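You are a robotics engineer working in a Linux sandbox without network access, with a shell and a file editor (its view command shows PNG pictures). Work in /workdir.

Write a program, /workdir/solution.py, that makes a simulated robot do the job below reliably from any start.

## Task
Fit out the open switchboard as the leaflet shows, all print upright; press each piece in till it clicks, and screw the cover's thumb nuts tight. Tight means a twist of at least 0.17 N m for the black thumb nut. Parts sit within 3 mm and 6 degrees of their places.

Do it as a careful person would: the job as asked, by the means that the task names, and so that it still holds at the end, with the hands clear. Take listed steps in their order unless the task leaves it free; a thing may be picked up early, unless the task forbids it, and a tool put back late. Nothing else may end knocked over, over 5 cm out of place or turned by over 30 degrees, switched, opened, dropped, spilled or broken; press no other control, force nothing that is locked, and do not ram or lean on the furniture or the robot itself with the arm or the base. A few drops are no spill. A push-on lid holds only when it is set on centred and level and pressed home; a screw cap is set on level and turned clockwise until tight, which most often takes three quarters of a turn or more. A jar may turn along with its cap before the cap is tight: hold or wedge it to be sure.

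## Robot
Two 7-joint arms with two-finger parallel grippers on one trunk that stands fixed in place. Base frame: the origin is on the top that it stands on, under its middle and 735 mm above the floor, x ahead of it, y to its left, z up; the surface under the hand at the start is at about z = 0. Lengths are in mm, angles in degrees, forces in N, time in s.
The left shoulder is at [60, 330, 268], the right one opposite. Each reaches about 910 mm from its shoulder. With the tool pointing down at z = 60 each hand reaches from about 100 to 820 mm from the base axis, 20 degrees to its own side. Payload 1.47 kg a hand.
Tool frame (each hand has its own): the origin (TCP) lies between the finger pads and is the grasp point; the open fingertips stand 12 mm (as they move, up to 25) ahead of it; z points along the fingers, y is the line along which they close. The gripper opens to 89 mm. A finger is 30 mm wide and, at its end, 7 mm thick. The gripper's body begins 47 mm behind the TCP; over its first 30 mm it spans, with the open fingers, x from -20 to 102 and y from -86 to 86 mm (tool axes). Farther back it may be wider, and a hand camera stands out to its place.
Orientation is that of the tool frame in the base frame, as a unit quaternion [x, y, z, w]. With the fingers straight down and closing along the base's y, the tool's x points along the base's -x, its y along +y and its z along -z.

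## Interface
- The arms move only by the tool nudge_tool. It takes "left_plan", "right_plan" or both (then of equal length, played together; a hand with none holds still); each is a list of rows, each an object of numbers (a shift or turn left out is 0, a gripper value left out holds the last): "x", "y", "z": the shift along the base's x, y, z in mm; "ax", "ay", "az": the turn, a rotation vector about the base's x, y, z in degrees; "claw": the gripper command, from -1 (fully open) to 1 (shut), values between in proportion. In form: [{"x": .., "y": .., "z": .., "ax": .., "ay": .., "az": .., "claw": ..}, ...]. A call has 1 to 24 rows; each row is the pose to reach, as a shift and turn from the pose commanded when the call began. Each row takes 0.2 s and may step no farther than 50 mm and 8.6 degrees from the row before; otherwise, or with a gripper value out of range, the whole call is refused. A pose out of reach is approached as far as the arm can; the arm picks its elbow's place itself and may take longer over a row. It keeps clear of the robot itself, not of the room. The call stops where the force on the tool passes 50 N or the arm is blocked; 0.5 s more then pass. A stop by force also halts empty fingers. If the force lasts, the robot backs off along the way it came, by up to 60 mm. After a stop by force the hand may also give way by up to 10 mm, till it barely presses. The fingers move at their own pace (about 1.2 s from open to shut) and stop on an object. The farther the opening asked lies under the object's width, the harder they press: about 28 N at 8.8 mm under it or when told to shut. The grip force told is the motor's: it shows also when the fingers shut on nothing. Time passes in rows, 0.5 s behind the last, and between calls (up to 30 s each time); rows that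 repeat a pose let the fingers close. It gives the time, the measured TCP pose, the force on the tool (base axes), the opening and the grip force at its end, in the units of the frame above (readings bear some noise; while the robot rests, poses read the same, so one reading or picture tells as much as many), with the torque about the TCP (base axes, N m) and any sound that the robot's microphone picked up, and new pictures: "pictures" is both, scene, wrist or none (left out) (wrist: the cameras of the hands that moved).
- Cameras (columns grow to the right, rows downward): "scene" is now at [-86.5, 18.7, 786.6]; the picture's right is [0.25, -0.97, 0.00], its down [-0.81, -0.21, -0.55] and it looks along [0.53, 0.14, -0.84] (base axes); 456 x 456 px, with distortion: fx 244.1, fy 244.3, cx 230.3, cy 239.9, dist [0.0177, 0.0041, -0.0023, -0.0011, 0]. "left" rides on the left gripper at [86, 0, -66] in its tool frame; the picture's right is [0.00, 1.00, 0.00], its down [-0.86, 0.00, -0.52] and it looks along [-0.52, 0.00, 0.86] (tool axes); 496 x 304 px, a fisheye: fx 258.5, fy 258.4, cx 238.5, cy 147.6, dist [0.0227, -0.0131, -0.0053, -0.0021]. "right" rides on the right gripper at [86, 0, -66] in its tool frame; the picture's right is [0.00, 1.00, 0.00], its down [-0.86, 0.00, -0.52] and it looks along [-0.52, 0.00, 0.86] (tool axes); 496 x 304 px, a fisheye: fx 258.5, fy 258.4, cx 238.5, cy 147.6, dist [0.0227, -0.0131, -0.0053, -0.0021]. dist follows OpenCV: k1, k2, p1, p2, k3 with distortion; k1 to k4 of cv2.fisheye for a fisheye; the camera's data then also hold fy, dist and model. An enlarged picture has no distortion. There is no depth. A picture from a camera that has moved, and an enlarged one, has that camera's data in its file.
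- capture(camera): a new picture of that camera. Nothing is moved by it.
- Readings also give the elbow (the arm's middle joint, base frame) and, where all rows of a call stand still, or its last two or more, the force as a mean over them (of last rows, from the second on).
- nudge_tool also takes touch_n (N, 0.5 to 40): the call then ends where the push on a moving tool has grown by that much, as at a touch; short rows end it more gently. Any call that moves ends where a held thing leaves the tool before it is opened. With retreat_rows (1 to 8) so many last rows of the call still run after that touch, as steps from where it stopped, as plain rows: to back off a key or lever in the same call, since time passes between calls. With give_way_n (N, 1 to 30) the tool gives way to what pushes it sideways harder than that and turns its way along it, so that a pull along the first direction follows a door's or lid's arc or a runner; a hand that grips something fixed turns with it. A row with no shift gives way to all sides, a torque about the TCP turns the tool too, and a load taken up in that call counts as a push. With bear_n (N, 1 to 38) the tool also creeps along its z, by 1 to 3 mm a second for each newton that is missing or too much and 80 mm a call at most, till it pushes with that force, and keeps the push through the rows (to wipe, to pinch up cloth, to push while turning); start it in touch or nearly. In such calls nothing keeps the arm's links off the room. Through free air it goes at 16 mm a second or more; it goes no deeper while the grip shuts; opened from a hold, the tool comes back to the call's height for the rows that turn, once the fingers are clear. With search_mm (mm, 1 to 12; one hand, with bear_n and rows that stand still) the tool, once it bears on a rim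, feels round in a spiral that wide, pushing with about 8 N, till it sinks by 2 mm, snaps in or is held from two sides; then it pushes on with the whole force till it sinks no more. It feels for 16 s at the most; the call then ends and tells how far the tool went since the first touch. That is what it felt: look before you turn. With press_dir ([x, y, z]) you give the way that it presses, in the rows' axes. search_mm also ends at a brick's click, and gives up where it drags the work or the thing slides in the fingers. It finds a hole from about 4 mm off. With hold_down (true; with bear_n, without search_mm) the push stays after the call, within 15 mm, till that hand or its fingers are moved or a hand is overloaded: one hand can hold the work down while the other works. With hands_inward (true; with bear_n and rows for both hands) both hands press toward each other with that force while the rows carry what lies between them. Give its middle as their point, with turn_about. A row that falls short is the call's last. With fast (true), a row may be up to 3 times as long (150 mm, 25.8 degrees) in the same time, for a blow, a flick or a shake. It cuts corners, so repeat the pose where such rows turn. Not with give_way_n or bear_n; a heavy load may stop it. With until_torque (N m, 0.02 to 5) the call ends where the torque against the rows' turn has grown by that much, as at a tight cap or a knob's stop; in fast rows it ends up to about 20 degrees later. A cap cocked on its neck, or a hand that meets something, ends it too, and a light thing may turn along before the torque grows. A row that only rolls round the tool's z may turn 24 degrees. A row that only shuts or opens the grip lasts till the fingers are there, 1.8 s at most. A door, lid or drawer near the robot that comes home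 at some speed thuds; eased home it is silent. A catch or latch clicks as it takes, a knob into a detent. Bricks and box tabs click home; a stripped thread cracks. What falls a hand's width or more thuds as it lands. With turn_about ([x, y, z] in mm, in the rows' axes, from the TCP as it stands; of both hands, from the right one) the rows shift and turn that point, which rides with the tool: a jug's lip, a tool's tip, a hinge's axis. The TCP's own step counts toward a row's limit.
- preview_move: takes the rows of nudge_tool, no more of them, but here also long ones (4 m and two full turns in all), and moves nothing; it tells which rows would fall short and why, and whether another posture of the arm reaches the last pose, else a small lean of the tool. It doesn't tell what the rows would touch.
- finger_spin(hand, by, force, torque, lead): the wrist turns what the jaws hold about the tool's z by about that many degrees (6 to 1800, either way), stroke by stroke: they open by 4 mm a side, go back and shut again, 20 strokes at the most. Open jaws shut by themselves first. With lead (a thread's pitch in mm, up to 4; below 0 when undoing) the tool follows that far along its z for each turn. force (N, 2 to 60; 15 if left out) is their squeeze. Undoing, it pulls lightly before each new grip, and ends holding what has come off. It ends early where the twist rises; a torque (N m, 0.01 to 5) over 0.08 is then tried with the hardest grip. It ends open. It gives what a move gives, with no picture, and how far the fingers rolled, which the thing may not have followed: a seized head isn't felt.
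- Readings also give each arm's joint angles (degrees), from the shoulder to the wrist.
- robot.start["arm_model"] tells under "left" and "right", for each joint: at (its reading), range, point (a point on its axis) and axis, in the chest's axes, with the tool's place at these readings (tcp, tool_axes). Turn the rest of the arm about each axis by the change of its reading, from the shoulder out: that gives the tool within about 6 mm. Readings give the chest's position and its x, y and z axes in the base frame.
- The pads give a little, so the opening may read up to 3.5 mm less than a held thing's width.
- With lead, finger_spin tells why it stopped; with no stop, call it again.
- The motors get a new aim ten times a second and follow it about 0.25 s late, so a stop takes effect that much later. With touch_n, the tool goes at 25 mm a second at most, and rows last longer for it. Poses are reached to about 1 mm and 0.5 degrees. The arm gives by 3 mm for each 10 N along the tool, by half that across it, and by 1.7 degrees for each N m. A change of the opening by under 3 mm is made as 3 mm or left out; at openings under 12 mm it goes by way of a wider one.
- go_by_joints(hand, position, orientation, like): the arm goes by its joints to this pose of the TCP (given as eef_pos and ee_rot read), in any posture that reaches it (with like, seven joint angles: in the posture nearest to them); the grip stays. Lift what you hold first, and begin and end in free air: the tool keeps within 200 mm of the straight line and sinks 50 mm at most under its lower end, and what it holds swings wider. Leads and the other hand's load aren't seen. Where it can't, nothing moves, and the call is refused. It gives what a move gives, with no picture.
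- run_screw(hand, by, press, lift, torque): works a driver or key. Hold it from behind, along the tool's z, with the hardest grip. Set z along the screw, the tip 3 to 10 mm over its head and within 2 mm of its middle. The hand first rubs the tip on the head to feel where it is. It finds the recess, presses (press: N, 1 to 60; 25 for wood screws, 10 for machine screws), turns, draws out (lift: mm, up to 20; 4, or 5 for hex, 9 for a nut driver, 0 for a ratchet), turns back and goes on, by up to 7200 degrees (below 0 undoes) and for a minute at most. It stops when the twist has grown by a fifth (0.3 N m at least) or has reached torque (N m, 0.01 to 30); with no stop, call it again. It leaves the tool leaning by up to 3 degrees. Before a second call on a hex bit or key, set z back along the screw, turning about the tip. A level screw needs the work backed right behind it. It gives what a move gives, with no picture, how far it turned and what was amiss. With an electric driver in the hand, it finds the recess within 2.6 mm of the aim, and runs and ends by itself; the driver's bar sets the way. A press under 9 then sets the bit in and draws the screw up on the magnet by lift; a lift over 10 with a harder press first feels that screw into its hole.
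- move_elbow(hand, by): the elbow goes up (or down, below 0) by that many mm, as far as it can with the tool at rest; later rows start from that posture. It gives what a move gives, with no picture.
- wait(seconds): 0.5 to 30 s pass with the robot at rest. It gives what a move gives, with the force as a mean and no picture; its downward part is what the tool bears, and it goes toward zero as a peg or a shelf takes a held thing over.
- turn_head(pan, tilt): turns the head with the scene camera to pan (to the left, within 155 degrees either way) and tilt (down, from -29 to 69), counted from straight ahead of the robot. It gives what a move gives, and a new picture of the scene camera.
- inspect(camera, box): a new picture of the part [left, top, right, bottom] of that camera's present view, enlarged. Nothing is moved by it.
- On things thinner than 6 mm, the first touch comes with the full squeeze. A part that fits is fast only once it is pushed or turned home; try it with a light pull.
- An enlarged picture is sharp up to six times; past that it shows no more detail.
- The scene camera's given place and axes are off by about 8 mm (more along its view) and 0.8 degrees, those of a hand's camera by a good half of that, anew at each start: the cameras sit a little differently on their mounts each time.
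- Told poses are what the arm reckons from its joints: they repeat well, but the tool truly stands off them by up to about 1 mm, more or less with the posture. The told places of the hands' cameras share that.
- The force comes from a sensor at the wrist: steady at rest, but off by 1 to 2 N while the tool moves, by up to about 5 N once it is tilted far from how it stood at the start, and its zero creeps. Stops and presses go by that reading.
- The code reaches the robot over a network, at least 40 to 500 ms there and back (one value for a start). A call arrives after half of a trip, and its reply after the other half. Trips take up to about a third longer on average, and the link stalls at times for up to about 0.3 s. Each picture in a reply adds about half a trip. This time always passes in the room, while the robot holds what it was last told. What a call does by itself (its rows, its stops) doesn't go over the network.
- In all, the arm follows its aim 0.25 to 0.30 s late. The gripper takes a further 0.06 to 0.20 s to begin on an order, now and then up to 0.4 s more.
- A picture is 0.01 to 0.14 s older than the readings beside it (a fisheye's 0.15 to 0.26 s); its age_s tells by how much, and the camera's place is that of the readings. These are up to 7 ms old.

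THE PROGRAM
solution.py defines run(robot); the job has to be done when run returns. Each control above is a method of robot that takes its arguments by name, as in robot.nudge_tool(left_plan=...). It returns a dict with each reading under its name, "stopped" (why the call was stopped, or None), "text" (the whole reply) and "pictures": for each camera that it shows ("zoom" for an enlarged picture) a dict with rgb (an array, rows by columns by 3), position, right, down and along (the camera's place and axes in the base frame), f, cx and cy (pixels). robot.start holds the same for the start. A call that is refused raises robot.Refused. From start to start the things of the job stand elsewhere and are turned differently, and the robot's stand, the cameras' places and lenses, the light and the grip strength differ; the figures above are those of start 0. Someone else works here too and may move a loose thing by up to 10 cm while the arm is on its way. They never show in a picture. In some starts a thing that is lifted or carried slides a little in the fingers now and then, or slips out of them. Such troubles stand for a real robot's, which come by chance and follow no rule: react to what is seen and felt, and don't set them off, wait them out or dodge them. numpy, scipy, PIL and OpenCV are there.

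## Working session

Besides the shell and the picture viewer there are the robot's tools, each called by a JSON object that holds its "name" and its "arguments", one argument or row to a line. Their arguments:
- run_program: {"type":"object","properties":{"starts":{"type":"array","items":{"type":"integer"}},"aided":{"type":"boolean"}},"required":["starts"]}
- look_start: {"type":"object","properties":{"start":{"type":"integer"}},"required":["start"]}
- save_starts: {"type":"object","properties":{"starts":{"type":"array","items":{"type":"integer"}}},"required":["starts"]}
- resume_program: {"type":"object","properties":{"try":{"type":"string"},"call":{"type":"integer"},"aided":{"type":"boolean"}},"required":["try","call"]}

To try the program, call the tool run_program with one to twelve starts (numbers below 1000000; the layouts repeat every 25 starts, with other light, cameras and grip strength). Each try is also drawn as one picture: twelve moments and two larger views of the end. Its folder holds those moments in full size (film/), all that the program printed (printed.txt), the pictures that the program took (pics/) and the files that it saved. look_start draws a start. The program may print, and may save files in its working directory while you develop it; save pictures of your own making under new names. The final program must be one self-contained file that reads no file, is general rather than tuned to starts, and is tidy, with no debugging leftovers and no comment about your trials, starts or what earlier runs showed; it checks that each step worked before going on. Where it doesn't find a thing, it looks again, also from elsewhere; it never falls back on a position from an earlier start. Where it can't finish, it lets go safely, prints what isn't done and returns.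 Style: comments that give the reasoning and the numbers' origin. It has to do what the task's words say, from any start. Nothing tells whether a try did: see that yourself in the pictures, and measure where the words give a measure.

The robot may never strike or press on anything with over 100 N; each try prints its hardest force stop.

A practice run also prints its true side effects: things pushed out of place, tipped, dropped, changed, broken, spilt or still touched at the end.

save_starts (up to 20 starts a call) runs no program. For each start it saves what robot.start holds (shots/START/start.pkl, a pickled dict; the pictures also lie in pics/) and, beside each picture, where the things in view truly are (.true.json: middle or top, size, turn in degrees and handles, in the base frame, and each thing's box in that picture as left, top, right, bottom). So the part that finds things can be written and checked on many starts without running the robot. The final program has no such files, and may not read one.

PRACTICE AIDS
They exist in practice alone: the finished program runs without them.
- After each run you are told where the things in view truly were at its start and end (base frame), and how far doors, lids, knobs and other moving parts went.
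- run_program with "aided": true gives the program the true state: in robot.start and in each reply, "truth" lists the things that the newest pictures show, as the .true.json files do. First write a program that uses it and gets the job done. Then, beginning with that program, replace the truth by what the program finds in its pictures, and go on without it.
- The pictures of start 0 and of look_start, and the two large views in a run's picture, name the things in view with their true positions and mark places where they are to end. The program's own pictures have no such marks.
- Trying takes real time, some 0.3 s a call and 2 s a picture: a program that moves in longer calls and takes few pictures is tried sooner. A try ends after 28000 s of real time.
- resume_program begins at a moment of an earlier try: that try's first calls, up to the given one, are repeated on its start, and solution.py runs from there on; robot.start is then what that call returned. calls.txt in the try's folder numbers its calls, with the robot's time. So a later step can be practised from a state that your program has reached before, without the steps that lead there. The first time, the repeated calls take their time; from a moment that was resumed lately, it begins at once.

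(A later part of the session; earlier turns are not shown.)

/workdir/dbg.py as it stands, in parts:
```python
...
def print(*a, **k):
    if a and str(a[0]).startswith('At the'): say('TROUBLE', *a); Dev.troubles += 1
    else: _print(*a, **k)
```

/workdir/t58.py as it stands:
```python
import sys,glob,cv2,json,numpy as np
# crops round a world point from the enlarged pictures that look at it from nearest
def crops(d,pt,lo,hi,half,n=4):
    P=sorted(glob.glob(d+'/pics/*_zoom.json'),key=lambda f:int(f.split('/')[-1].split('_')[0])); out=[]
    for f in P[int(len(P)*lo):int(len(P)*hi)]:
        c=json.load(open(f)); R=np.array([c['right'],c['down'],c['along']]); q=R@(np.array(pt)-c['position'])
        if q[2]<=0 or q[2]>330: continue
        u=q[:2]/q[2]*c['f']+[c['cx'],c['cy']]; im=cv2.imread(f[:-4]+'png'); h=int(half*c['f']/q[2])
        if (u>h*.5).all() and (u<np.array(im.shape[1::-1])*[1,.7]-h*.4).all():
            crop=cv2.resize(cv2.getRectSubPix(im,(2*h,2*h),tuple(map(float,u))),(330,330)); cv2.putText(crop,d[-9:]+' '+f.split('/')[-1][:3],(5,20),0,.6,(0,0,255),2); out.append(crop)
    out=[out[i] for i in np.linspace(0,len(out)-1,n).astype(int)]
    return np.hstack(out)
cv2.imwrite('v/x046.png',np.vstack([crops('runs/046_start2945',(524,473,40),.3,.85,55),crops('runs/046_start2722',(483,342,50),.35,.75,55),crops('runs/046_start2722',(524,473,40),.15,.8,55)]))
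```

View /workdir/v/e046.png

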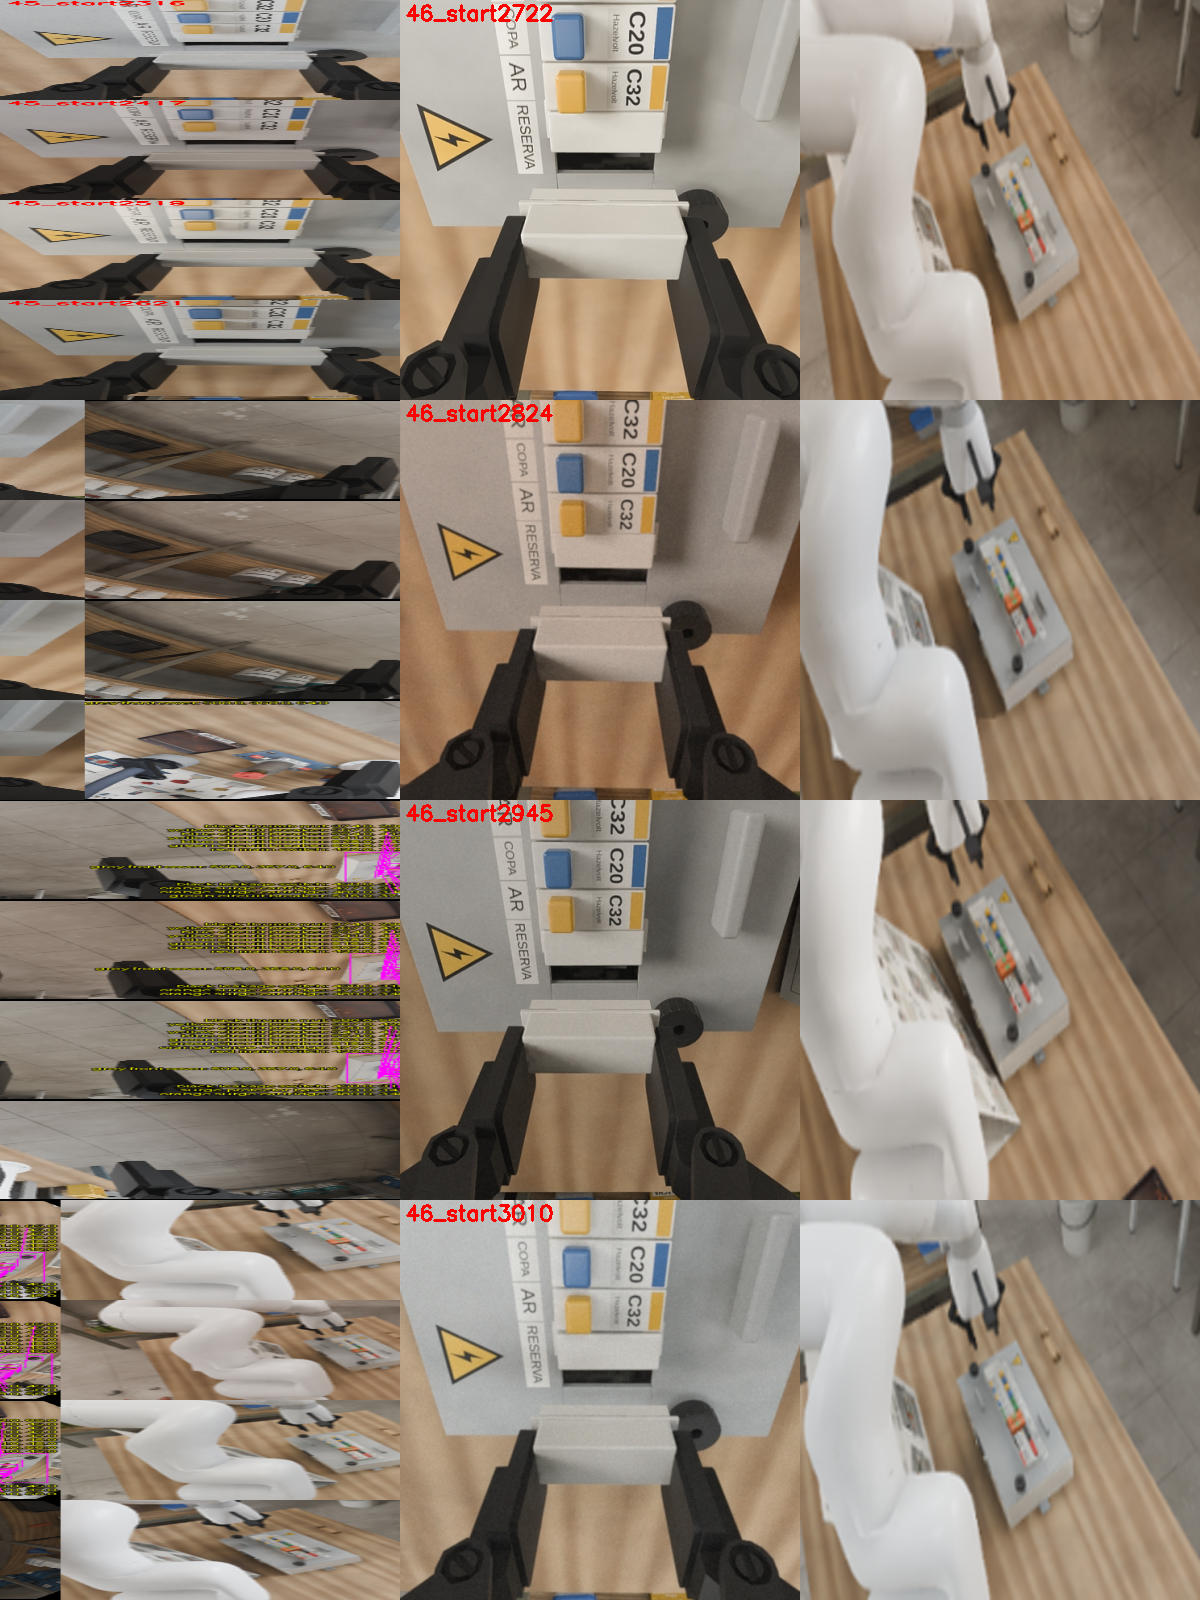

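View /workdir/v/x046.png

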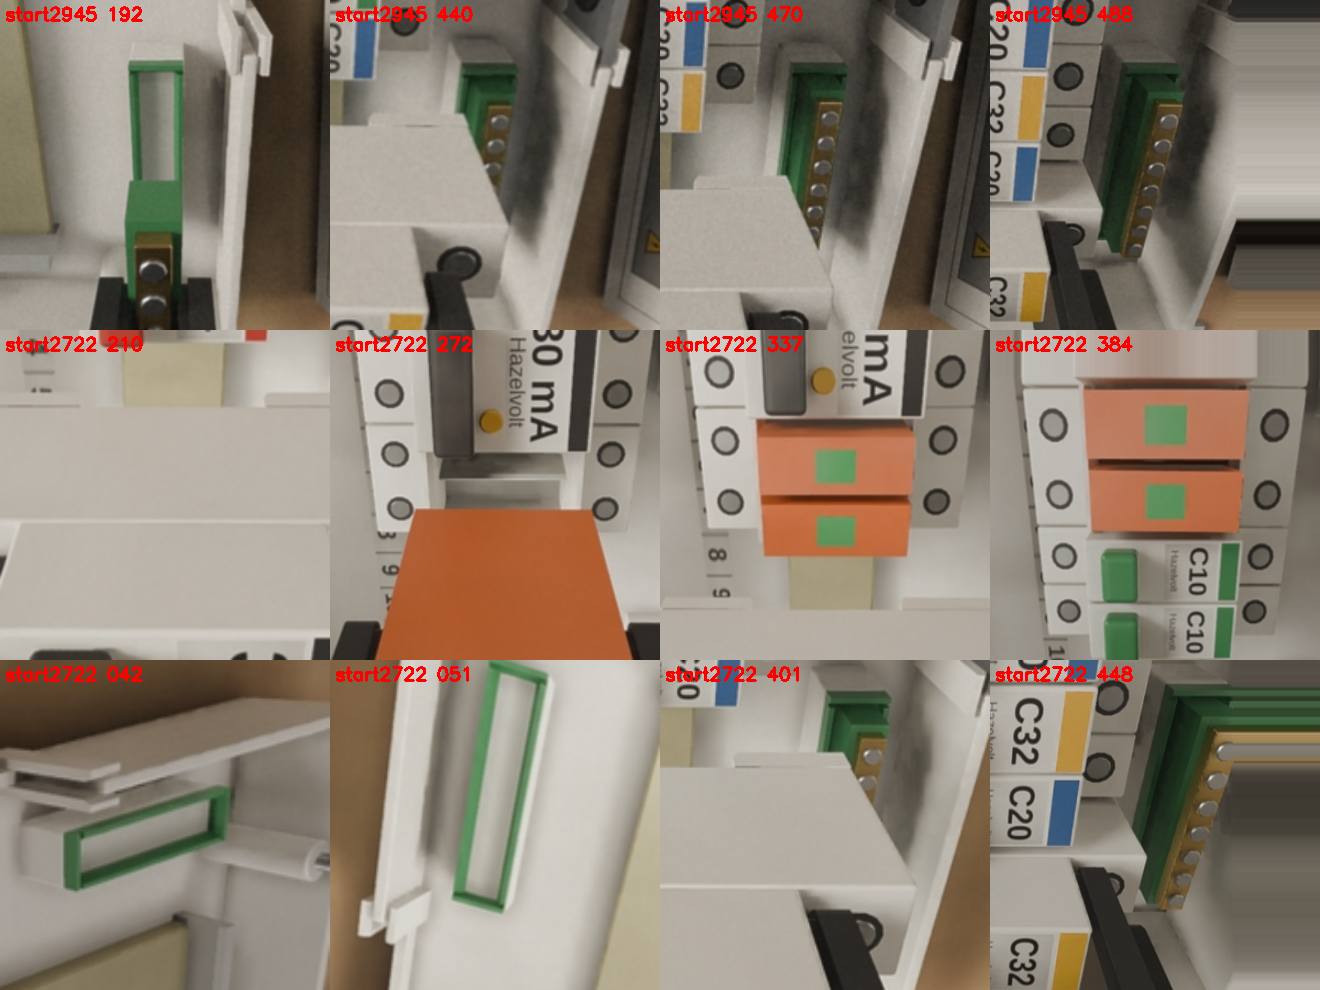

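```bash
cd /workdir; python3 - <<'E'
s=open('t58.py').read(); exec(s[:s.index("cv2.imwrite('v/x046")])
cv2.imwrite('v/y046.png',np.vstack([crops(f'runs/046_start{n}',(483,342,77),.55,.8,50) for n in (2824,2945,3010)]))
E
cmp solution.py final_v2.py && echo same; grep -n "open(\|pickle\|truth\|imwrite\|TODO\|start [0-9]" solution.py; grep -n "^import\|^from" solution.py; grep -c "print(" solution.py
cat runs/04[456]_start*/printed.txt | sed -E 's/^At the [a-z ]+: //; s/the (blue |green |yellow |entry |surge |leakage |main )?(bar|plate|base|breaker|switch|cartridge|blank|nut|cover)/X/; s/[0-9.]+ mm/N mm/' | cut -c1-50 | sort | uniq -c; grep -l "left the fingers" runs/04[456]_start*/printed.txt
```

```text
same
8:import collections
9:import contextlib
10:import functools
11:import itertools
13:import cv2
14:import numpy as np
15:from numpy.linalg import inv, norm
16:from scipy.optimize import least_squares
17:from scipy.spatial.distance import cdist
18:from scipy.spatial.transform import Rotation
4
     12 The switchboard is complete; 15 pieces were heard 
     12 X has left the fingers.
      3 X has met something on its way in.
      4 X sits badly in the fingers.
      7 the fingers stopped at N mm on X.
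      3 the right hand stopped short: stopped in row 4 (ri
runs/044_start2110/printed.txt
runs/044_start2215/printed.txt
runs/046_start2824/printed.txt
runs/046_start2945/printed.txt
```

View /workdir/v/y046.png

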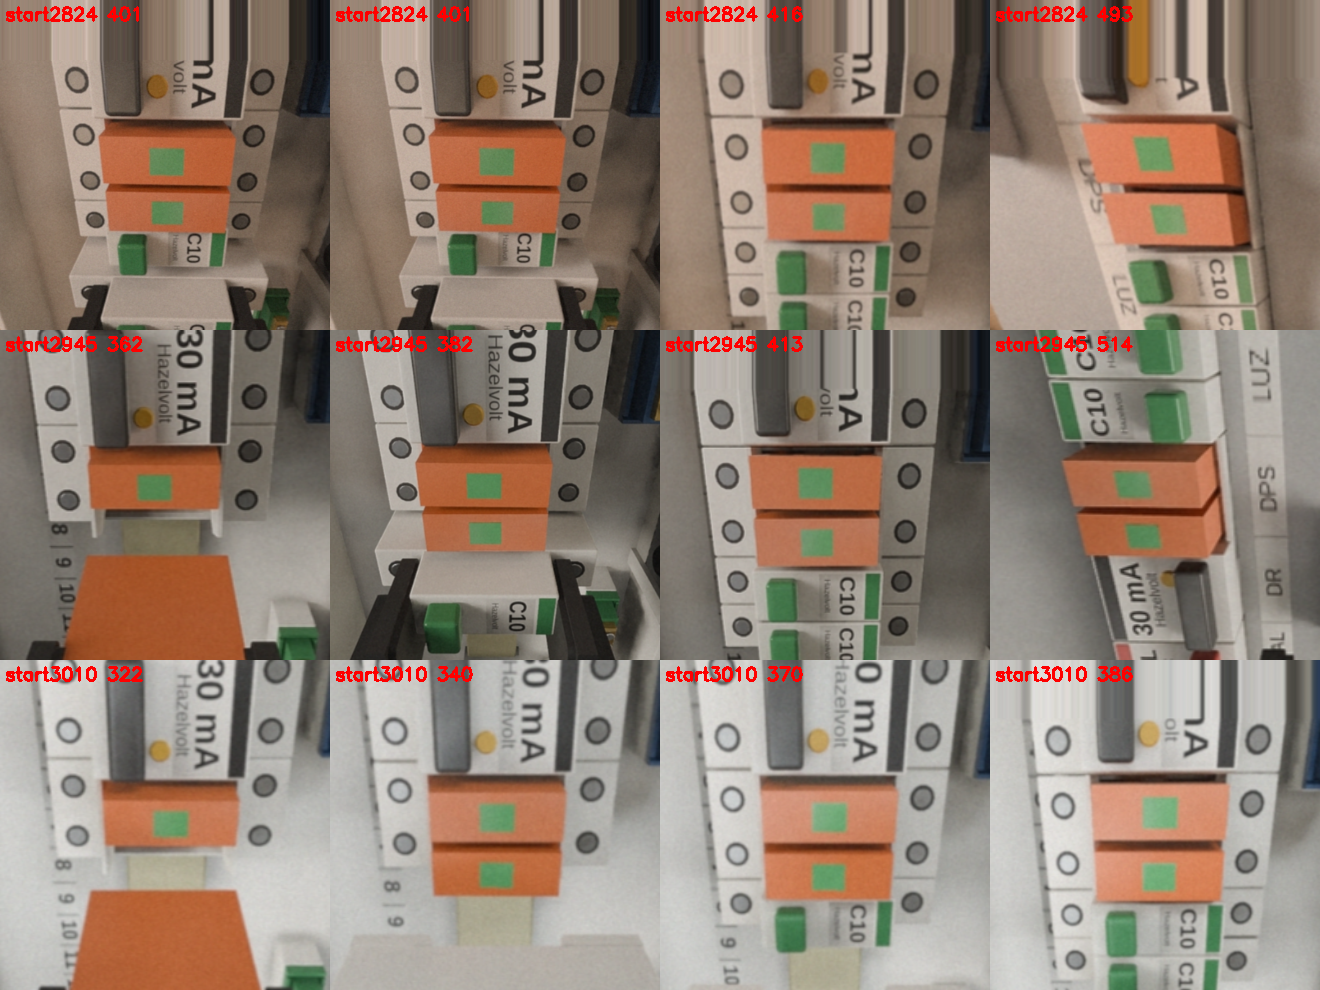

